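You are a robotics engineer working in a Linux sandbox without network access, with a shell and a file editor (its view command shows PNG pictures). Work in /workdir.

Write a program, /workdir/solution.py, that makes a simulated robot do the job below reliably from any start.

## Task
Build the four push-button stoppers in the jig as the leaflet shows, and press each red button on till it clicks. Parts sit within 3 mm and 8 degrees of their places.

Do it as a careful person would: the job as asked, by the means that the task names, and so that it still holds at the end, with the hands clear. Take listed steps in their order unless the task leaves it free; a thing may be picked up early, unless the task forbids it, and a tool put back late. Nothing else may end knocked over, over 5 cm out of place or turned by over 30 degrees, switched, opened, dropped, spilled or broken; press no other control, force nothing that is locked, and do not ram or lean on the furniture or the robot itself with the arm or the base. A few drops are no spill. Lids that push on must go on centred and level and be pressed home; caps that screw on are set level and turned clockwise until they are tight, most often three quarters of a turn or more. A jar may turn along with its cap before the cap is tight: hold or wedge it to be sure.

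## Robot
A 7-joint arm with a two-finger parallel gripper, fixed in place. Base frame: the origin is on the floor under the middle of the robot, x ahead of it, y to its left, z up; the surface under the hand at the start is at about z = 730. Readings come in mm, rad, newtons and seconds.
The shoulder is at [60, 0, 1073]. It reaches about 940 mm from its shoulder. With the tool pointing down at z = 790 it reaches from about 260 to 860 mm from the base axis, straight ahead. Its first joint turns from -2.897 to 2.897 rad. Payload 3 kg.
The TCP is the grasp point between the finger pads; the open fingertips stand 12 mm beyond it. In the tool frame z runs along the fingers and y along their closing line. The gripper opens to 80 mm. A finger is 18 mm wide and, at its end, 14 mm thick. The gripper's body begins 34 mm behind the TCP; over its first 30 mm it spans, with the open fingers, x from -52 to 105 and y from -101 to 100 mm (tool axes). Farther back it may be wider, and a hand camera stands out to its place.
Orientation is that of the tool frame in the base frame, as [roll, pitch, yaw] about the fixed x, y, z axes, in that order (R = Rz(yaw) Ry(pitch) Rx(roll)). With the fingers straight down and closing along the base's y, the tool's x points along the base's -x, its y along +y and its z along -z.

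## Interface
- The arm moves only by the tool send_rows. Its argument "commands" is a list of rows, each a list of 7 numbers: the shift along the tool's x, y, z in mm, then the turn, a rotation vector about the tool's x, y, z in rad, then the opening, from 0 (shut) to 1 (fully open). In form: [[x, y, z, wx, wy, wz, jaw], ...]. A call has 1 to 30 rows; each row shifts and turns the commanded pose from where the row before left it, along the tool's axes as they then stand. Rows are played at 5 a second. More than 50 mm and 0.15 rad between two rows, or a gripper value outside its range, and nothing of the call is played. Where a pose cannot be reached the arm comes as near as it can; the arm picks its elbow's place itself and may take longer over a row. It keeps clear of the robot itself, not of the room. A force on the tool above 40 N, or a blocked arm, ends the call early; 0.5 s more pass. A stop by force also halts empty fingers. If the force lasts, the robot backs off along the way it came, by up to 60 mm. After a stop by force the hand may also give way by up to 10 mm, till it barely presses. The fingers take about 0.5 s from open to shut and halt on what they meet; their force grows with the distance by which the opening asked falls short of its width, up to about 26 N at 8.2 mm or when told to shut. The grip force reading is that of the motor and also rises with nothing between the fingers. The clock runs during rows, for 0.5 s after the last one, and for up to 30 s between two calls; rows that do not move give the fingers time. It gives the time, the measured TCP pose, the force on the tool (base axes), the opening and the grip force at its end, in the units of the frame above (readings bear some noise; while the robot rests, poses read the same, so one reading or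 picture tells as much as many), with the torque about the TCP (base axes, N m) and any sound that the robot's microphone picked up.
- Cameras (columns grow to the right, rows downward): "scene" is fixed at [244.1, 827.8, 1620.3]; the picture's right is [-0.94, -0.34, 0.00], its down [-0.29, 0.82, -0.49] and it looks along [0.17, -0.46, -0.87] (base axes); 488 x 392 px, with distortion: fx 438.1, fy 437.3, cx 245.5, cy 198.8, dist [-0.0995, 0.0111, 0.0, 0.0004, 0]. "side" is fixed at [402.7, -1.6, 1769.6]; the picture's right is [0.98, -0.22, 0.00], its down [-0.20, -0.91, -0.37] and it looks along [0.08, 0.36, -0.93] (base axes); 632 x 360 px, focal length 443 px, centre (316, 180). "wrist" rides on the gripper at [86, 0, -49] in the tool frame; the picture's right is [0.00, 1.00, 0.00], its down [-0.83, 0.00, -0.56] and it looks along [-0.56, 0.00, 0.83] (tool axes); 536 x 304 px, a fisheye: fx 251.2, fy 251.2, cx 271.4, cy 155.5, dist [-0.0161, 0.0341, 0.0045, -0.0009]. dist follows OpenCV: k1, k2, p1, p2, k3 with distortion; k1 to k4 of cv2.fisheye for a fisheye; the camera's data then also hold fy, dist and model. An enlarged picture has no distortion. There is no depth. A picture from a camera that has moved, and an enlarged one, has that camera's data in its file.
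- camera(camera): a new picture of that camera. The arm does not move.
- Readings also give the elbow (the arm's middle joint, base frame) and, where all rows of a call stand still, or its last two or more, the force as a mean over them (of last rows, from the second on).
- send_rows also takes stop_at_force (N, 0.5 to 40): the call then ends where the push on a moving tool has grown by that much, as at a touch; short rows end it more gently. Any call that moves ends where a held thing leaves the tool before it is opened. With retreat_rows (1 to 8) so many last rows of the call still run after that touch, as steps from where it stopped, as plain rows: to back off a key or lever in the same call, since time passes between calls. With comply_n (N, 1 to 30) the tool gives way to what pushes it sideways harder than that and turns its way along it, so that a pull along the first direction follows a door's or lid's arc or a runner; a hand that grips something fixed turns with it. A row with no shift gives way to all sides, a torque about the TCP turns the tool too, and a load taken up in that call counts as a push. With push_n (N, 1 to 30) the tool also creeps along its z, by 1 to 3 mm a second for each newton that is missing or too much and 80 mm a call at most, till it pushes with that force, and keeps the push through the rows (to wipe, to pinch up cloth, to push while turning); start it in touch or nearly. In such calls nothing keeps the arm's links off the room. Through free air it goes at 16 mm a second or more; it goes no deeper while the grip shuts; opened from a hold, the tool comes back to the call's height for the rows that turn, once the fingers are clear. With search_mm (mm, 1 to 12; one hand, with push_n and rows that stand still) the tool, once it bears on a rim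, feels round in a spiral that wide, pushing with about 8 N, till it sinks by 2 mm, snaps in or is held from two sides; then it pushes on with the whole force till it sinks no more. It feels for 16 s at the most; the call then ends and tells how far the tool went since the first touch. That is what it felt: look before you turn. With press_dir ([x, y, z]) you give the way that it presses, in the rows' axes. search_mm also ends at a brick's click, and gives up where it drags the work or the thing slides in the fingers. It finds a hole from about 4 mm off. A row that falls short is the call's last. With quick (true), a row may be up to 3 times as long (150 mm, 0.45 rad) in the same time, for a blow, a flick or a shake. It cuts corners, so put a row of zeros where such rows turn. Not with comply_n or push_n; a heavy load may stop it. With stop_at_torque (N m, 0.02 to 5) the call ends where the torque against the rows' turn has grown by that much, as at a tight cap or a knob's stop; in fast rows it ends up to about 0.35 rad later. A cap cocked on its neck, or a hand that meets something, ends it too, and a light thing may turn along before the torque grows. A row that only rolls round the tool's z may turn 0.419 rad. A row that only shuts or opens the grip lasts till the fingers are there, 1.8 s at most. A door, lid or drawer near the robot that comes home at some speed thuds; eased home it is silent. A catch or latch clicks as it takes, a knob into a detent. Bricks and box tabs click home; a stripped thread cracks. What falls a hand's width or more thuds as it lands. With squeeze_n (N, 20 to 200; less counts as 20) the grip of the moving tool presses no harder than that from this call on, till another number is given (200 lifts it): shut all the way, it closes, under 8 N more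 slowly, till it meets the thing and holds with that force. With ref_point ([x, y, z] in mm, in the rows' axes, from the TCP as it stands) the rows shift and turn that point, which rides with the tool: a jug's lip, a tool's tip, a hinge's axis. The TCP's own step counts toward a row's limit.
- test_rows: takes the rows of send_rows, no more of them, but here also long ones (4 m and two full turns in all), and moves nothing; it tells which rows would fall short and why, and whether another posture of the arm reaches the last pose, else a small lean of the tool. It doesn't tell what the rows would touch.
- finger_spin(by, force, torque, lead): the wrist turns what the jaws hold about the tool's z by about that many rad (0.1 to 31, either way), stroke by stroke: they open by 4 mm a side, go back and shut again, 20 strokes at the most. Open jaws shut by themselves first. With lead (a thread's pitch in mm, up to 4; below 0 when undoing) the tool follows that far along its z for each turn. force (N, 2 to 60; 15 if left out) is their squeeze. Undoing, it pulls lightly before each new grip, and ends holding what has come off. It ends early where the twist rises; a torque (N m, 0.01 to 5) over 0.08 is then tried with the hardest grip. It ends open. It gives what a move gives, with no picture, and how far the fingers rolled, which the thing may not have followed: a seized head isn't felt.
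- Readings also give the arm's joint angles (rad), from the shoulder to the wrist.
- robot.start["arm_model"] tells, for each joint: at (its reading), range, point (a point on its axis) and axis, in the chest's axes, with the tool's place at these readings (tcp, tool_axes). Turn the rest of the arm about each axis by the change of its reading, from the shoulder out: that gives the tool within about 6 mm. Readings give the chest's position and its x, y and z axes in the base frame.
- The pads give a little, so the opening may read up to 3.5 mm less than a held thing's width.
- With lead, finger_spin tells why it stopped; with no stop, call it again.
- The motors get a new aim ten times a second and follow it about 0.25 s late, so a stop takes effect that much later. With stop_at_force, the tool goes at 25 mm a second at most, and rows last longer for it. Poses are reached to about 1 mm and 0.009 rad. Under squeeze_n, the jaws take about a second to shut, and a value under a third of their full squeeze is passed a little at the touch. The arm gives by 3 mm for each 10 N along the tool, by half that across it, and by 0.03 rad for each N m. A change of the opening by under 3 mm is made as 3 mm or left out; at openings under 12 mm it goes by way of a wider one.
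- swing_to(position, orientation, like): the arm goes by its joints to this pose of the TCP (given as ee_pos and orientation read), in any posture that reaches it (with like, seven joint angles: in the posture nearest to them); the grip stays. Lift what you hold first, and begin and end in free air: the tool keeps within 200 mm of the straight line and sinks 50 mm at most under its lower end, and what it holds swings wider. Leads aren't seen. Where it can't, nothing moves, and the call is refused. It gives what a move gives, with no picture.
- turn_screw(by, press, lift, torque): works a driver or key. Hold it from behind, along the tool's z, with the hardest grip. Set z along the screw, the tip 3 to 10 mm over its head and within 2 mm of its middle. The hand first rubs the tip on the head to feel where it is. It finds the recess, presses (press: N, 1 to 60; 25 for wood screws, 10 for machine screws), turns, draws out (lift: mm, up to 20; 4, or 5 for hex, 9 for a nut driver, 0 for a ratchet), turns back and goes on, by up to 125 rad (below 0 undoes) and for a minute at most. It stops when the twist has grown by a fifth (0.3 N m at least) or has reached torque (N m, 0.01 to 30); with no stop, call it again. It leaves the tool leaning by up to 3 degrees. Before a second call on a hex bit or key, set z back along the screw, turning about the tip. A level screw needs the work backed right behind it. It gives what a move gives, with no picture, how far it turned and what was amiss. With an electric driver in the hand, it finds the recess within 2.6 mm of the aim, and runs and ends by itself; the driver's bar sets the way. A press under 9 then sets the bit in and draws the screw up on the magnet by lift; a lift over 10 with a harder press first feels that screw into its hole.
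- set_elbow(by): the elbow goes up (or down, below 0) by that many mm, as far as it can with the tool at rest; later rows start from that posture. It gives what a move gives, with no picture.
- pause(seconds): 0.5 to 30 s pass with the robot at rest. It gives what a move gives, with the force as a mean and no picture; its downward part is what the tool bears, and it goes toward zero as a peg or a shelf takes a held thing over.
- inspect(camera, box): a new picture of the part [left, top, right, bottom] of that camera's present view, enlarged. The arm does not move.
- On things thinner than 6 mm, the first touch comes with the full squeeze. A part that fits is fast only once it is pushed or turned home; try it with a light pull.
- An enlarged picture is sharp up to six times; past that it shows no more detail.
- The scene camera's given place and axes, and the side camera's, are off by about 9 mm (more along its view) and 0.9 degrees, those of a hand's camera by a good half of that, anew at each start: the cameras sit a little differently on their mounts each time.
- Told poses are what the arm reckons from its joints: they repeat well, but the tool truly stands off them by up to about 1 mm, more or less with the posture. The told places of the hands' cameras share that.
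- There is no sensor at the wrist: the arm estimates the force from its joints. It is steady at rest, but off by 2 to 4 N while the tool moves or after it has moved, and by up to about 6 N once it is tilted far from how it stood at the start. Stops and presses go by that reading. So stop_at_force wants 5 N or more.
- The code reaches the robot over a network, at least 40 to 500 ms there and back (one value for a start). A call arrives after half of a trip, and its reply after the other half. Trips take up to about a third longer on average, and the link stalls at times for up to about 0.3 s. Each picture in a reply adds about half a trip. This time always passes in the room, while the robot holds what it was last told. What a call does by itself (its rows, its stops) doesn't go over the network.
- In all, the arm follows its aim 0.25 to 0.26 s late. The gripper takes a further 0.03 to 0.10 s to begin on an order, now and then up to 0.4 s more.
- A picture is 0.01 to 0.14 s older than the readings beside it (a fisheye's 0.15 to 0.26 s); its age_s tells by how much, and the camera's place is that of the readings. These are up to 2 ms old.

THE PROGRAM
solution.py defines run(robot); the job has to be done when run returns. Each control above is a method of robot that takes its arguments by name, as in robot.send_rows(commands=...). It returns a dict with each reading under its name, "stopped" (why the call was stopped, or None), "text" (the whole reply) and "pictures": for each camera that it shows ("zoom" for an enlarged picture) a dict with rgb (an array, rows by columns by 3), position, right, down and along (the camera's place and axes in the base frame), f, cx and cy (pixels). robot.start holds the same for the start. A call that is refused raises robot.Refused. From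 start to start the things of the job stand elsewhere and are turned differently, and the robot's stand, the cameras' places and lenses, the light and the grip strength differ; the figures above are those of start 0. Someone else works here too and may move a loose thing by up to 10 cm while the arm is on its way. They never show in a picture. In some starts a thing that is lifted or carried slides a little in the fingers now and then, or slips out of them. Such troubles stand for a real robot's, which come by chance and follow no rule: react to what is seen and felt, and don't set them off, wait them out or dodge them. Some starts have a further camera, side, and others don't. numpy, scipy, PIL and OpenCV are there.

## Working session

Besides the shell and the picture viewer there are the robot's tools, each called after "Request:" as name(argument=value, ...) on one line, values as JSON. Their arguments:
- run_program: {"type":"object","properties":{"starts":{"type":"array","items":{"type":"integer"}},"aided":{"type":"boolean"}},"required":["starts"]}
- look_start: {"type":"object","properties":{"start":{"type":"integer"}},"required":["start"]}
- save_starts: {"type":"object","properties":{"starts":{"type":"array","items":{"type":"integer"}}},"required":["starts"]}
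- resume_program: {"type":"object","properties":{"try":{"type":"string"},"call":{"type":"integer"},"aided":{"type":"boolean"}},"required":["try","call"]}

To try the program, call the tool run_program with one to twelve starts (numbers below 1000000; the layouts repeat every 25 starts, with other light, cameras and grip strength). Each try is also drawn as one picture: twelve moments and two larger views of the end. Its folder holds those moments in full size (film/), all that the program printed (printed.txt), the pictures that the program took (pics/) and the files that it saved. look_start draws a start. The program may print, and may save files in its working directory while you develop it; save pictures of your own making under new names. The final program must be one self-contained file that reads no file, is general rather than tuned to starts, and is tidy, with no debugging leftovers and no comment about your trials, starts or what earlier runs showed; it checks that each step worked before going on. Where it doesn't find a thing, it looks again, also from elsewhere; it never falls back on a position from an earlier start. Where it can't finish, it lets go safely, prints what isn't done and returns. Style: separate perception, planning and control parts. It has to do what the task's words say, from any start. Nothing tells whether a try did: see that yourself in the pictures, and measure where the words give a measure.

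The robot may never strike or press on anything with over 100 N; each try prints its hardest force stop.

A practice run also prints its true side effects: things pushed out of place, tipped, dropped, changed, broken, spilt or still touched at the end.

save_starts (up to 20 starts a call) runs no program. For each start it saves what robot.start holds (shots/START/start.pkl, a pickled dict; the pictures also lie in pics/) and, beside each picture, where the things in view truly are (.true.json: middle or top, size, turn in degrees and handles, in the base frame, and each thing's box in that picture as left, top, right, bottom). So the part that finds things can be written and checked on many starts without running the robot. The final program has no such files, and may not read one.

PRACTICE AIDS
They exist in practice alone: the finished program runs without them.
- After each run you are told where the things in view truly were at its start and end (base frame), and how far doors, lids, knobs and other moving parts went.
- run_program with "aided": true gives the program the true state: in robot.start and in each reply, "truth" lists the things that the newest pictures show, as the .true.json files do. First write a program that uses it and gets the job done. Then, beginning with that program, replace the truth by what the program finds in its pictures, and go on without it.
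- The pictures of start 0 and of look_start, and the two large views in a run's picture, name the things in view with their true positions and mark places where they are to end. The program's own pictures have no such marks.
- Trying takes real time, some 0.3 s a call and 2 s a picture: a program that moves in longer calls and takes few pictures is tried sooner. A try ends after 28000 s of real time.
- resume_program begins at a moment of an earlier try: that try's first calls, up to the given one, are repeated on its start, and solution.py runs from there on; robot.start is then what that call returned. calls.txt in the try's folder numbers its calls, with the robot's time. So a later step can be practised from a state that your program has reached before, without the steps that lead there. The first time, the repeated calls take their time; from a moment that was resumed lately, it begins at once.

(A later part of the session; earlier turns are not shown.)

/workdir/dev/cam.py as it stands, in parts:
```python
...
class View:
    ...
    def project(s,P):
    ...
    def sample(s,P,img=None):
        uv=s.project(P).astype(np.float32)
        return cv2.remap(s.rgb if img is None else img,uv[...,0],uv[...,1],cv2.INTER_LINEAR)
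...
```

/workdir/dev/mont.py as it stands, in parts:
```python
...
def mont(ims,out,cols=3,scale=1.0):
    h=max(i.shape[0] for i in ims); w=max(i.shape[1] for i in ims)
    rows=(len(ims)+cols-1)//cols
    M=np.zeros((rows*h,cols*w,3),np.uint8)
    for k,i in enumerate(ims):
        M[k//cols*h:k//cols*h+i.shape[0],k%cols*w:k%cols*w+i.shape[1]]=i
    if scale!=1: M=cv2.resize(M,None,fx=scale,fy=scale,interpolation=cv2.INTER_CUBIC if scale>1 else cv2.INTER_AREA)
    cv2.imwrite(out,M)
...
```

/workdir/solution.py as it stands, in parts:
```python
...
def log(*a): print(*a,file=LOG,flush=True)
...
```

View /tmp/a.png

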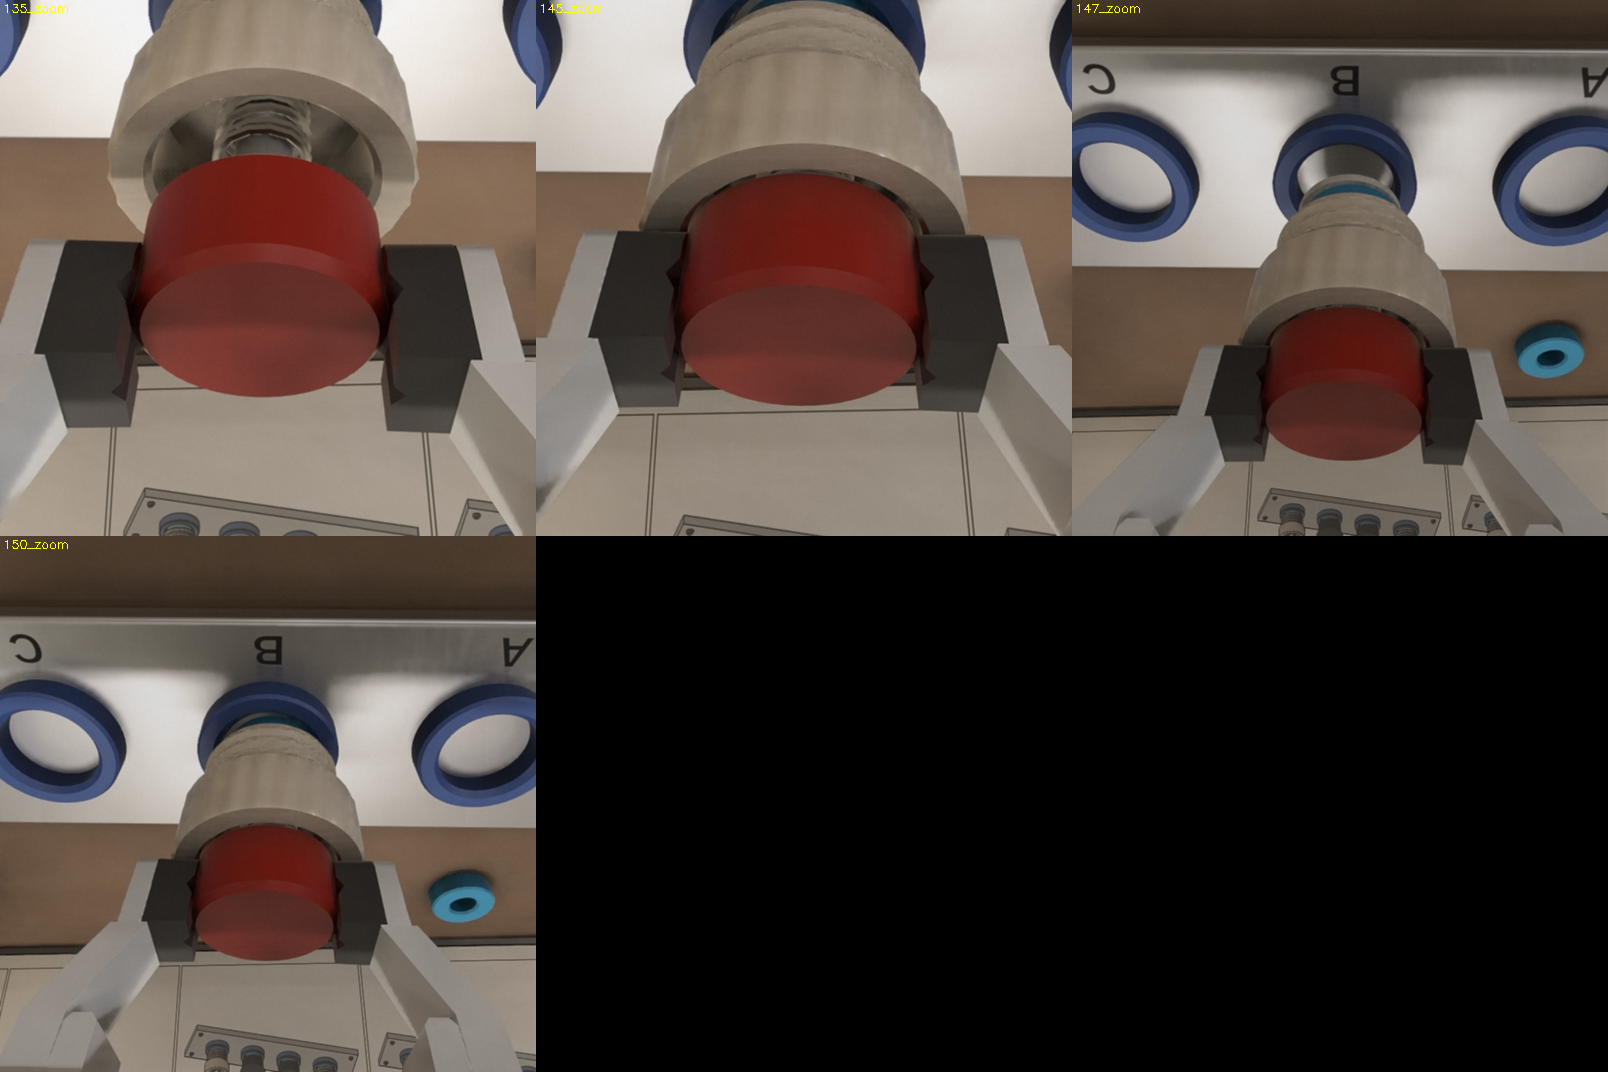

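```bash
cd /workdir && cat dev/mont.py; python3 - <<'E'
import pickle,sys
sys.path.insert(0,'dev')
from cam import *
from mont import mont
L=pickle.load(open('runs/005_start4/log.pkl','rb'))
for l in L: print(l['tag'],np.round(l['ee']),np.round(l['o'],2),l['box'] and np.round(l['box']),l['pic']['rgb'].shape,round(l['pic']['f']))
mont([l['pic']['rgb'][...,::-1] for l in L if l['tag']=='surveyz'],'/tmp/a.png',3,1)
E
sed -n '/^def run/,$p' runs/005_start4/solution.py
```

```text
import sys,cv2,numpy as np
def mont(ims,out,cols=3,scale=1.0):
    h=max(i.shape[0] for i in ims); w=max(i.shape[1] for i in ims)
    rows=(len(ims)+cols-1)//cols
    M=np.zeros((rows*h,cols*w,3),np.uint8)
    for k,i in enumerate(ims):
        M[k//cols*h:k//cols*h+i.shape[0],k%cols*w:k%cols*w+i.shape[1]]=i
    if scale!=1: M=cv2.resize(M,None,fx=scale,fy=scale,interpolation=cv2.INTER_CUBIC if scale>1 else cv2.INTER_AREA)
    cv2.imwrite(out,M)
if __name__=='__main__':
    out,cols,scale=sys.argv[1],int(sys.argv[2]),float(sys.argv[3])
    ims=[]
    for f in sys.argv[4:]:
        i=cv2.imread(f); cv2.putText(i,f.split('/')[-1][:-4],(3,12),0,0.4,(0,255,255),1); ims.append(i)
    mont(ims,out,cols,scale)
jig0 [ 456.  348. 1024.] [-3.14 -0.   -2.36] None (304, 536, 3) 251
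survey [ 295.  627. 1040.] [-3.14 -0.14 -2.35] None (304, 536, 3) 251
surveyz [ 295.  627. 1040.] [-3.14 -0.14 -2.35] [154.   0. 390. 148.] (536, 536, 3) 454
surveyz [ 295.  627. 1040.] [-3.14 -0.14 -2.35] [167. 130. 376. 259.] (536, 536, 3) 566
survey [ 522.  400. 1040.] [-3.14 -0.14 -2.35] None (304, 536, 3) 251
surveyz [ 522.  400. 1040.] [-3.14 -0.14 -2.35] [154.   0. 390. 148.] (536, 536, 3) 454
surveyz [ 522.  400. 1040.] [-3.14 -0.14 -2.35] [167. 130. 377. 259.] (536, 536, 3) 566
survey [ 748.  173. 1040.] [-3.14 -0.14 -2.36] None (304, 536, 3) 251
surveyz [ 748.  173. 1040.] [-3.14 -0.14 -2.36] [153.   0. 389. 149.] (536, 536, 3) 455
surveyz [ 748.  173. 1040.] [-3.14 -0.14 -2.36] [167. 131. 376. 259.] (536, 536, 3) 567
leaf [ 516.  395. 1087.] [ 3.14  0.49 -2.36] None (304, 536, 3) 251
leafz [ 516.  395. 1087.] [ 3.14  0.49 -2.36] [110  40 430 250] (536, 536, 3) 332
leafz2 [ 516.  395. 1087.] [ 3.14  0.49 -2.36] [150  60 290 220] (536, 536, 3) 741
cal [472. 351. 890.] [ 3.14  0.35 -2.36] [142. 135. 401. 173.] (536, 536, 3) 471
cal [522. 400. 908.] [-3.14  0.   -2.36] [137. 128. 407. 180.] (536, 536, 3) 448
cal [580. 458. 934.] [-3.14 -0.48 -2.36] [150. 124. 395. 184.] (536, 536, 3) 501
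cal [594. 362. 937.] [-3.1   0.01 -1.14] [192.  31. 327. 236.] (536, 536, 3) 588
cal [484. 472. 937.] [3.1  0.01 2.7 ] [217.  29. 351. 235.] (536, 536, 3) 585
cal [548. 425. 846.] [-3.14  0.04 -2.36] [ 95. 123. 450. 186.] (536, 536, 3) 312
fing [548. 425. 846.] [-3.14  0.04 -2.36] [136 205 406 304] (536, 536, 3) 390
fing [548. 425. 846.] [-3.14  0.04 -2.36] [184. 205. 358. 304.] (536, 536, 3) 645
fing [548. 425. 846.] [-3.14  0.04 -2.36] [231 205 311 304] (536, 536, 3) 1118
def run(robot):
    a=Arm(robot); e=Eye(a)
    Q=find_jig(View(robot.start['pictures']['scene']))[1]
    c=Q.mean(0); u=(Q[3]-Q[0]); u/=np.linalg.norm(u); n=np.array([-u[1],u[0]])
    if n@c<0: u,n=-u,-n
    az=np.arctan2(n[1],n[0])
    J=lambda uu,vv,z: np.array([*(c+uu*u+vv*n),z])
    a.go([*a.p[:2],1050]); 
    R=down(az); a.go(e.pose(J(0,0,742),R,400),R)
    p=e.full('jig0'); Q=find_jig(View(p))[1]; c=Q.mean(0)
    for uu in (-320,0,320):
        a.go(J(uu,-60,1040),down(az,np.radians(-8))); e.full('survey')
        for v0,v1 in ((-255,30),(0,300)):
            e.zoom([J(uu+i*175,vv,730) for i in (-1,0,1) for vv in (v0,v1)],0,'surveyz')
    R=down(az,np.radians(28)); a.go(e.pose(J(0,220,860),R,450,-0.05),R); e.full('leaf'); 
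    a.pic([110,40,430,250]); a.log[-1]['tag']='leafz'
    a.pic([150,60,290,220]); a.log[-1]['tag']='leafz2'
    box=[J(i*140,j*30,742) for i in (-1,1) for j in (-1,1)]
    for yaw,pit,D,ang in ((0,20,280,0),(0,0,260,0),(0,-30,280,0),(70,0,300,0),(-70,0,300,0),(0,0,190,0)):
        R=down(az+np.radians(yaw),np.radians(pit)); a.go(e.pose(J(0,0,742),R,D,ang),R,extra=2); e.zoom(box,4,'cal')
    for jaw in (1,0.5,0):
        a.go(a.p,jaw=jaw,extra=4); w=40+95*jaw; a.pic([271-w,205,271+w,304]); a.log[-1]['tag']='fing'
    a.save()
```

View /tmp/a.png

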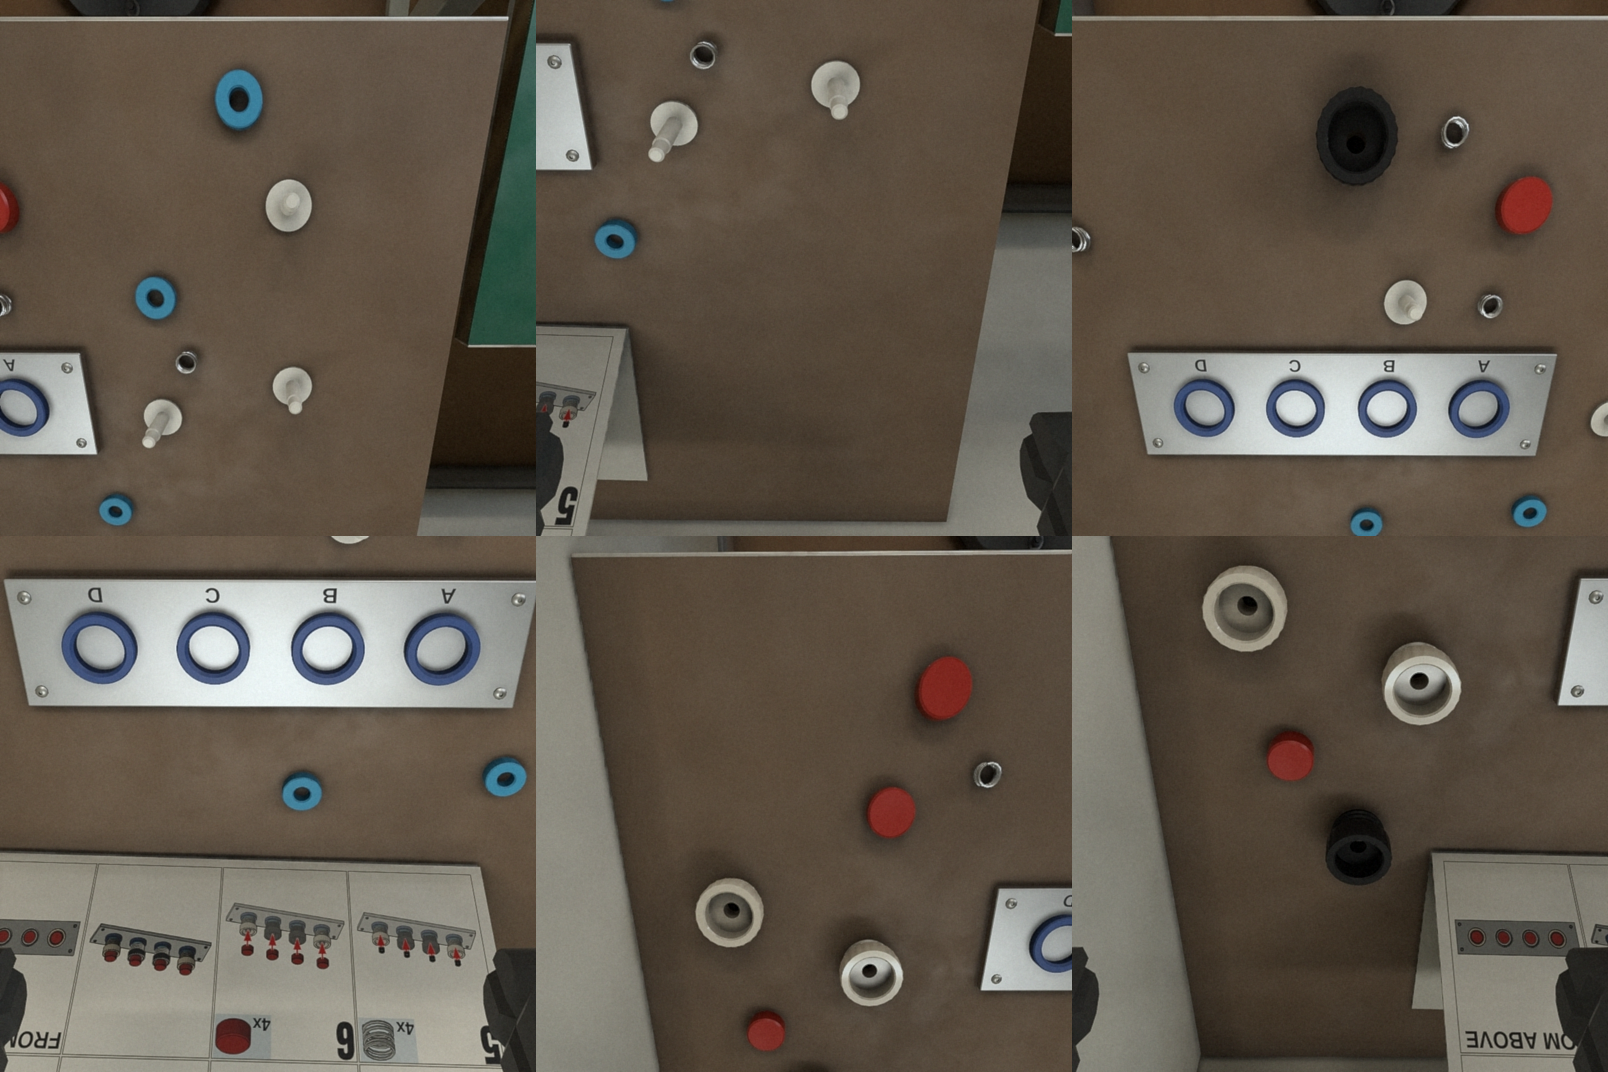

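```bash
cd /workdir && python3 - <<'E'
import pickle,sys,glob
sys.path.insert(0,'dev')
from cam import *
from mont import mont
ims=[]
for f in sorted(glob.glob('runs/00[45]*/log.pkl')):
    L=pickle.load(open(f,'rb'))
    S=[l['pic']['rgb'][...,::-1] for l in L if l['tag']=='surveyz']
    ims+=[S[0],S[5]]
    print(f,np.median(S[0].reshape(-1,3),0)[::-1])
mont(ims,'/tmp/a.png',4,0.7)
E
```

```text
runs/004_start0/log.pkl [116.  94.  75.]
runs/004_start3/log.pkl [134. 114.  92.]
runs/005_start1/log.pkl [116. 100.  79.]
runs/005_start10/log.pkl [99. 81. 68.]
runs/005_start2/log.pkl [116.  93.  73.]
runs/005_start4/log.pkl [95. 81. 66.]
runs/005_start6/log.pkl [152. 121.  96.]
runs/005_start8/log.pkl [120.  98.  78.]
```

View /tmp/a.png

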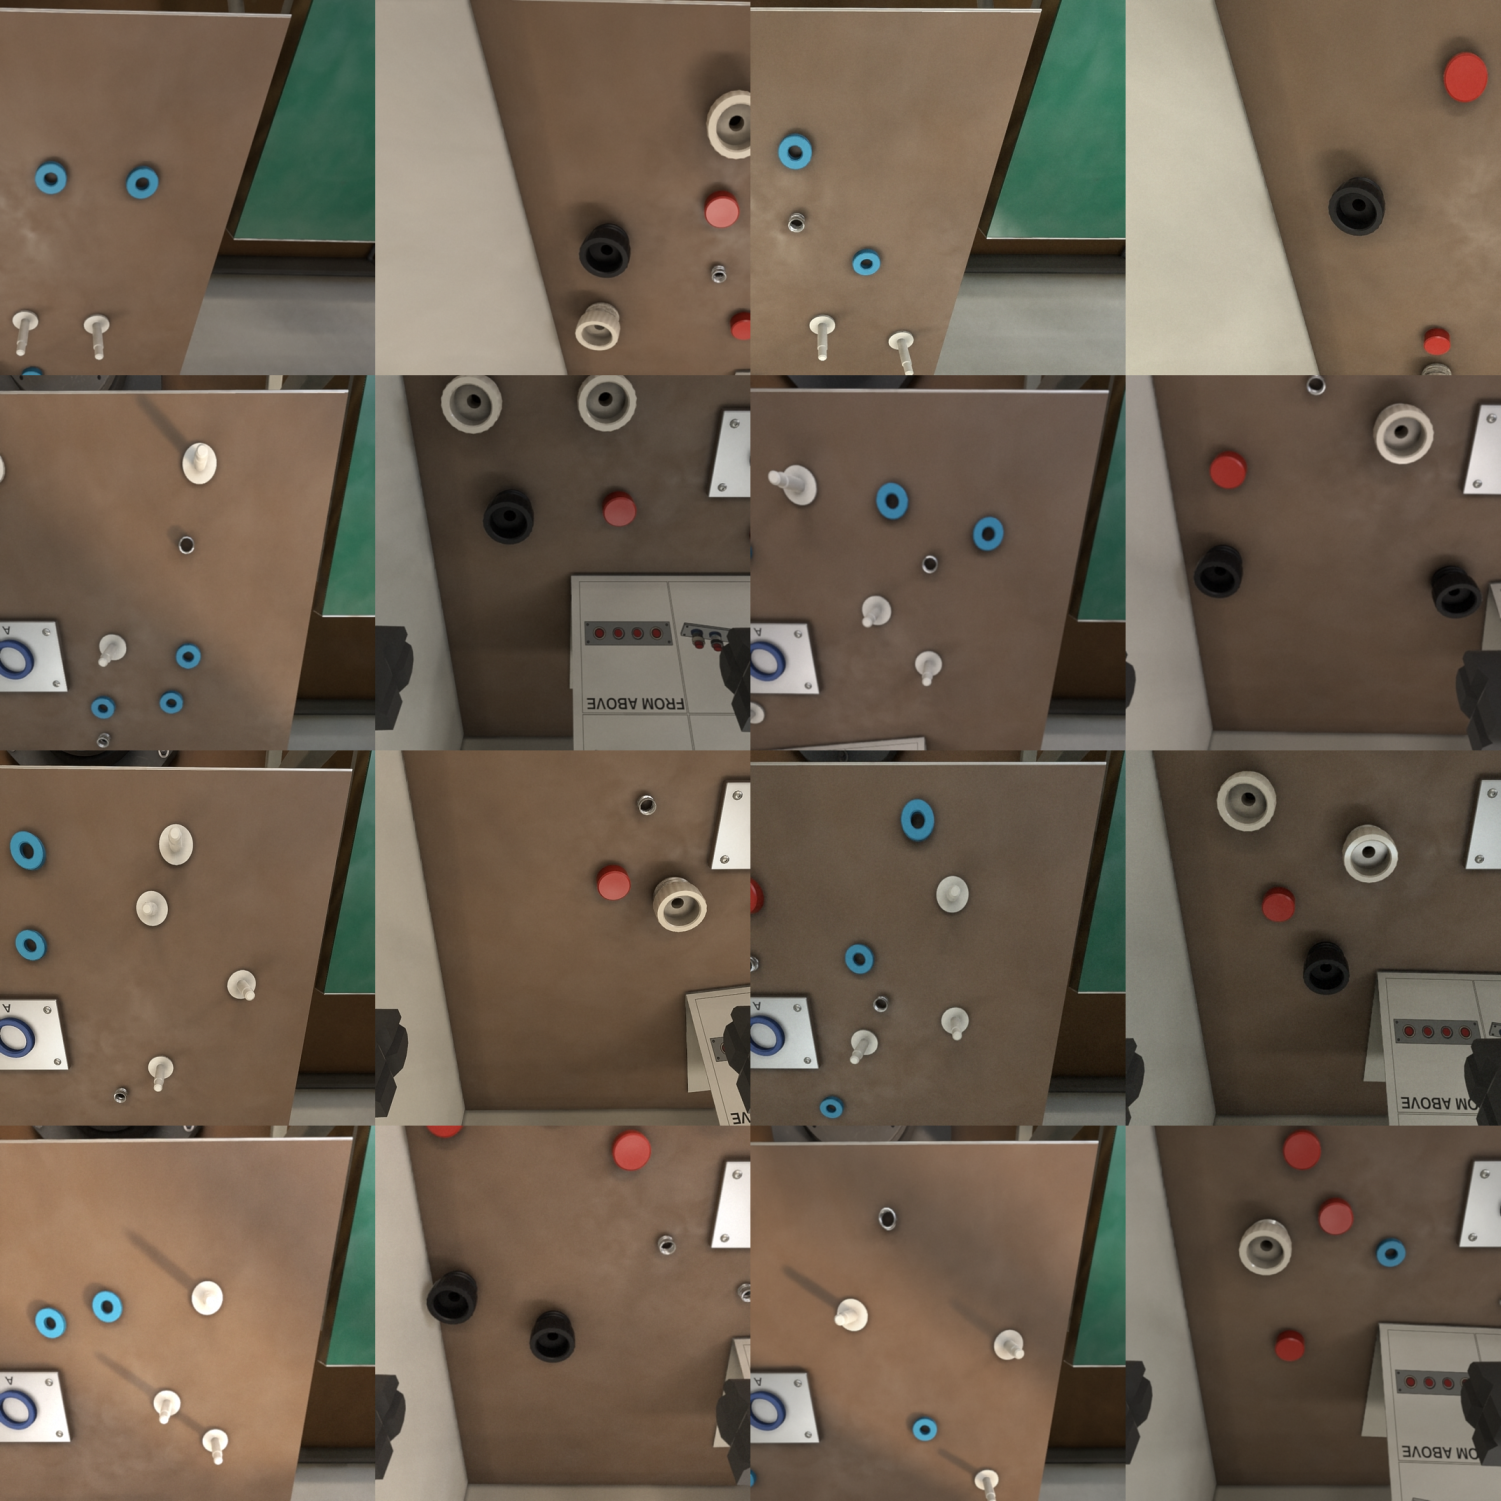

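```bash
cd /workdir && cat > dev/kin.py <<'E'
import pickle,numpy as np
from scipy.spatial.transform import Rotation as Rot
from scipy.optimize import least_squares
st=pickle.load(open('shots/0/start.pkl','rb')); am=st['arm_model']
if __name__=='__main__': print(am)
E
python3 dev/kin.py
```

```text
{'at': [1.27618, -0.40143, 0.02531, 2.69182, 0.01309, 0.85067, 1.2898], 'range': [[-2.86234, 2.86234], [-1.72788, 1.72788], [-2.86234, 2.86234], [0.10472, 3.03687], [-2.86234, 2.86234], [-0.57596, 3.12414], [-3.64774, 2.07694]], 'point': [[60.0, 0.0, 0.0], [60.0, 0.0, 0.0], [24.1, -118.2, 290.9], [44.2, -44.9, 323.1], [137.9, 285.2, 132.1], [137.9, 285.2, 132.1], [162.3, 369.8, 25.1]], 'axis': [[0.0, 0.0, 1.0], [-0.9569, 0.2903, 0.0], [-0.1134, -0.374, 0.9205], [-0.9634, 0.2679, -0.0099], [0.2078, 0.7228, -0.6591], [-0.9611, 0.2761, -0.0001], [0.0003, 0.0005, -1.0]], 'slides': [False, False, False, False, False, False, False], 'tcp': [162.3, 369.9, -74.9], 'tool_axes': [[-1.0, -0.0013, -0.0003], [-0.0013, 1.0, 0.0005], [0.0003, 0.0005, -1.0]]}
```

```bash
cd /workdir && python3 - <<'E'
import pickle,sys,glob
sys.path.insert(0,'dev')
from cam import *
from mont import mont
ims=[]
for f in sorted(glob.glob('runs/00[45]*/log.pkl')):
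    L=pickle.load(open(f,'rb'))
    S=[l['pic']['rgb'][...,::-1][::-1,::-1] for l in L if l['tag']=='leafz']
    ims+=S[:1]
print(len(ims))
mont(ims,'/tmp/a.png',4,0.8)
E
```

```text
8
```

View /tmp/a.png

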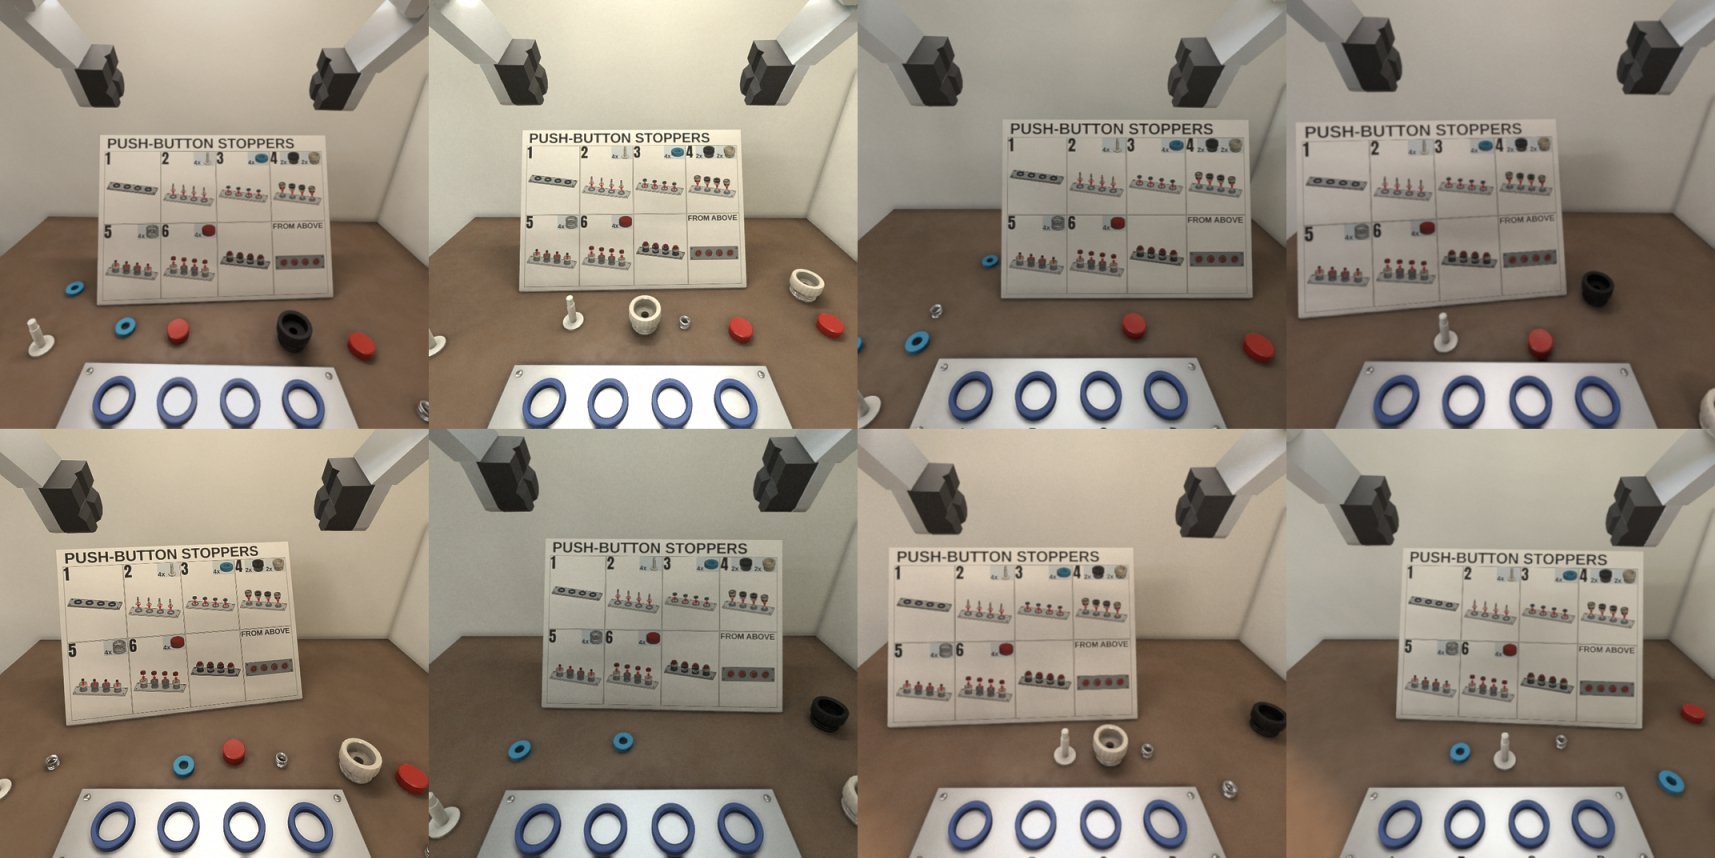

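```bash
cd /workdir && cat > dev/leaf0.py <<'E'
import pickle,sys,glob
sys.path.insert(0,'dev')
from cam import *
from mont import mont
from scipy.optimize import minimize
from scipy.ndimage import map_coordinates
cal=pickle.load(open('dev/cal0.pkl','rb'))
def card(x,W,lean,s,t):
    e=np.array([np.sin(x[2]),-np.cos(x[2]),0]); n=np.array([np.cos(x[2]),np.sin(x[2]),0]); up=n*np.sin(lean)+[0,0,np.cos(lean)]
    return np.array([x[0],x[1],730])+np.multiply.outer(s,e)+np.multiply.outer(t,up)
ims=[]
for f in sorted(cal):
    L=pickle.load(open(f,'rb')); d,j=cal[f]
    V=[View(l['pic'],d) for l in L if l['tag'] in('leafz','surveyz')]
    I=[cv2.GaussianBlur(np.log(v.rgb[...,2].astype(np.float32)+10),(0,0),0.8) for v in V]
    c=j[:2]; u=np.array([np.cos(j[3]),np.sin(j[3])]); n=np.array([-u[1],u[0]])
    if n@c<0: u,n=-u,-n
    az=np.arctan2(n[1],n[0])
    def sc(p,g,views):
        W,lean=p[3:5]; s=np.linspace(-W/2+5,W/2-5,60); t=np.linspace(5,110,20); tot=0
        A=np.vstack([card(p,W,lean,s,g+2+0*s),card(p,W,lean,-W/2+g+0*t,t),card(p,W,lean,W/2-g+0*t,t)])
        B=np.vstack([card(p,W,lean,s,-g+0*s),card(p,W,lean,-W/2-g+0*t,t),card(p,W,lean,W/2+g+0*t,t)])
        for k in views:
            v,im=V[k],I[k]; a,b=v.project(A),v.project(B); ok=((a>2)&(a<533)&(b>2)&(b<533)).all(1)
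            tot+=np.clip(map_coordinates(im,a[ok].T[::-1],order=1)-map_coordinates(im,b[ok].T[::-1],order=1),0,0.7).sum()
        return -tot
    best=min(((sc(p,6,[-1]),p) for p in [np.r_[c+uu*u+vv*n,az+np.radians(yy),420,0.35] for uu in range(-130,131,20) for vv in range(100,260,10) for yy in (-9,-6,-3,0,3,6,9)]),key=lambda o:o[0])[1]
    S=np.array([5,5,.02,8,.05])
    for g in (6,3,1.5):
        best=minimize(sc,best,args=(g,range(len(V))),method='Nelder-Mead',options=dict(initial_simplex=best+np.vstack([np.zeros(5),np.diag(S*g/6)]),xatol=1e-2,fatol=1e-2)).x
    print(f,((best[:2]-c)@u).round(1),((best[:2]-c)@n).round(1),np.degrees(best[2]-az).round(1),'W',best[3].round(1),'lean',np.degrees(best[4]).round(1))
    s,t=np.meshgrid(np.arange(-240,240,1.),np.arange(340,-20,-1.)); ims.append(V[-1].sample(card(best,0,best[4],s,t))[...,::-1])
mont(ims,'/tmp/a.png',3,1)
E
python3 dev/leaf0.py
```

```text
runs/004_start0/log.pkl 13.3 159.7 3.5 W 424.5 lean 29.2
runs/004_start3/log.pkl -12.0 186.6 1.5 W 426.3 lean 30.6
runs/005_start1/log.pkl 98.5 149.8 -0.2 W 424.0 lean 28.9
runs/005_start10/log.pkl -92.4 140.9 6.8 W 423.0 lean 25.6
runs/005_start2/log.pkl -38.0 187.5 9.1 W 420.9 lean 26.5
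runs/005_start4/log.pkl 37.8 187.6 -1.6 W 421.6 lean 25.0
runs/005_start6/log.pkl -88.6 160.3 2.6 W 423.0 lean 28.4
runs/005_start8/log.pkl 33.4 158.9 -3.3 W 421.4 lean 26.7
```

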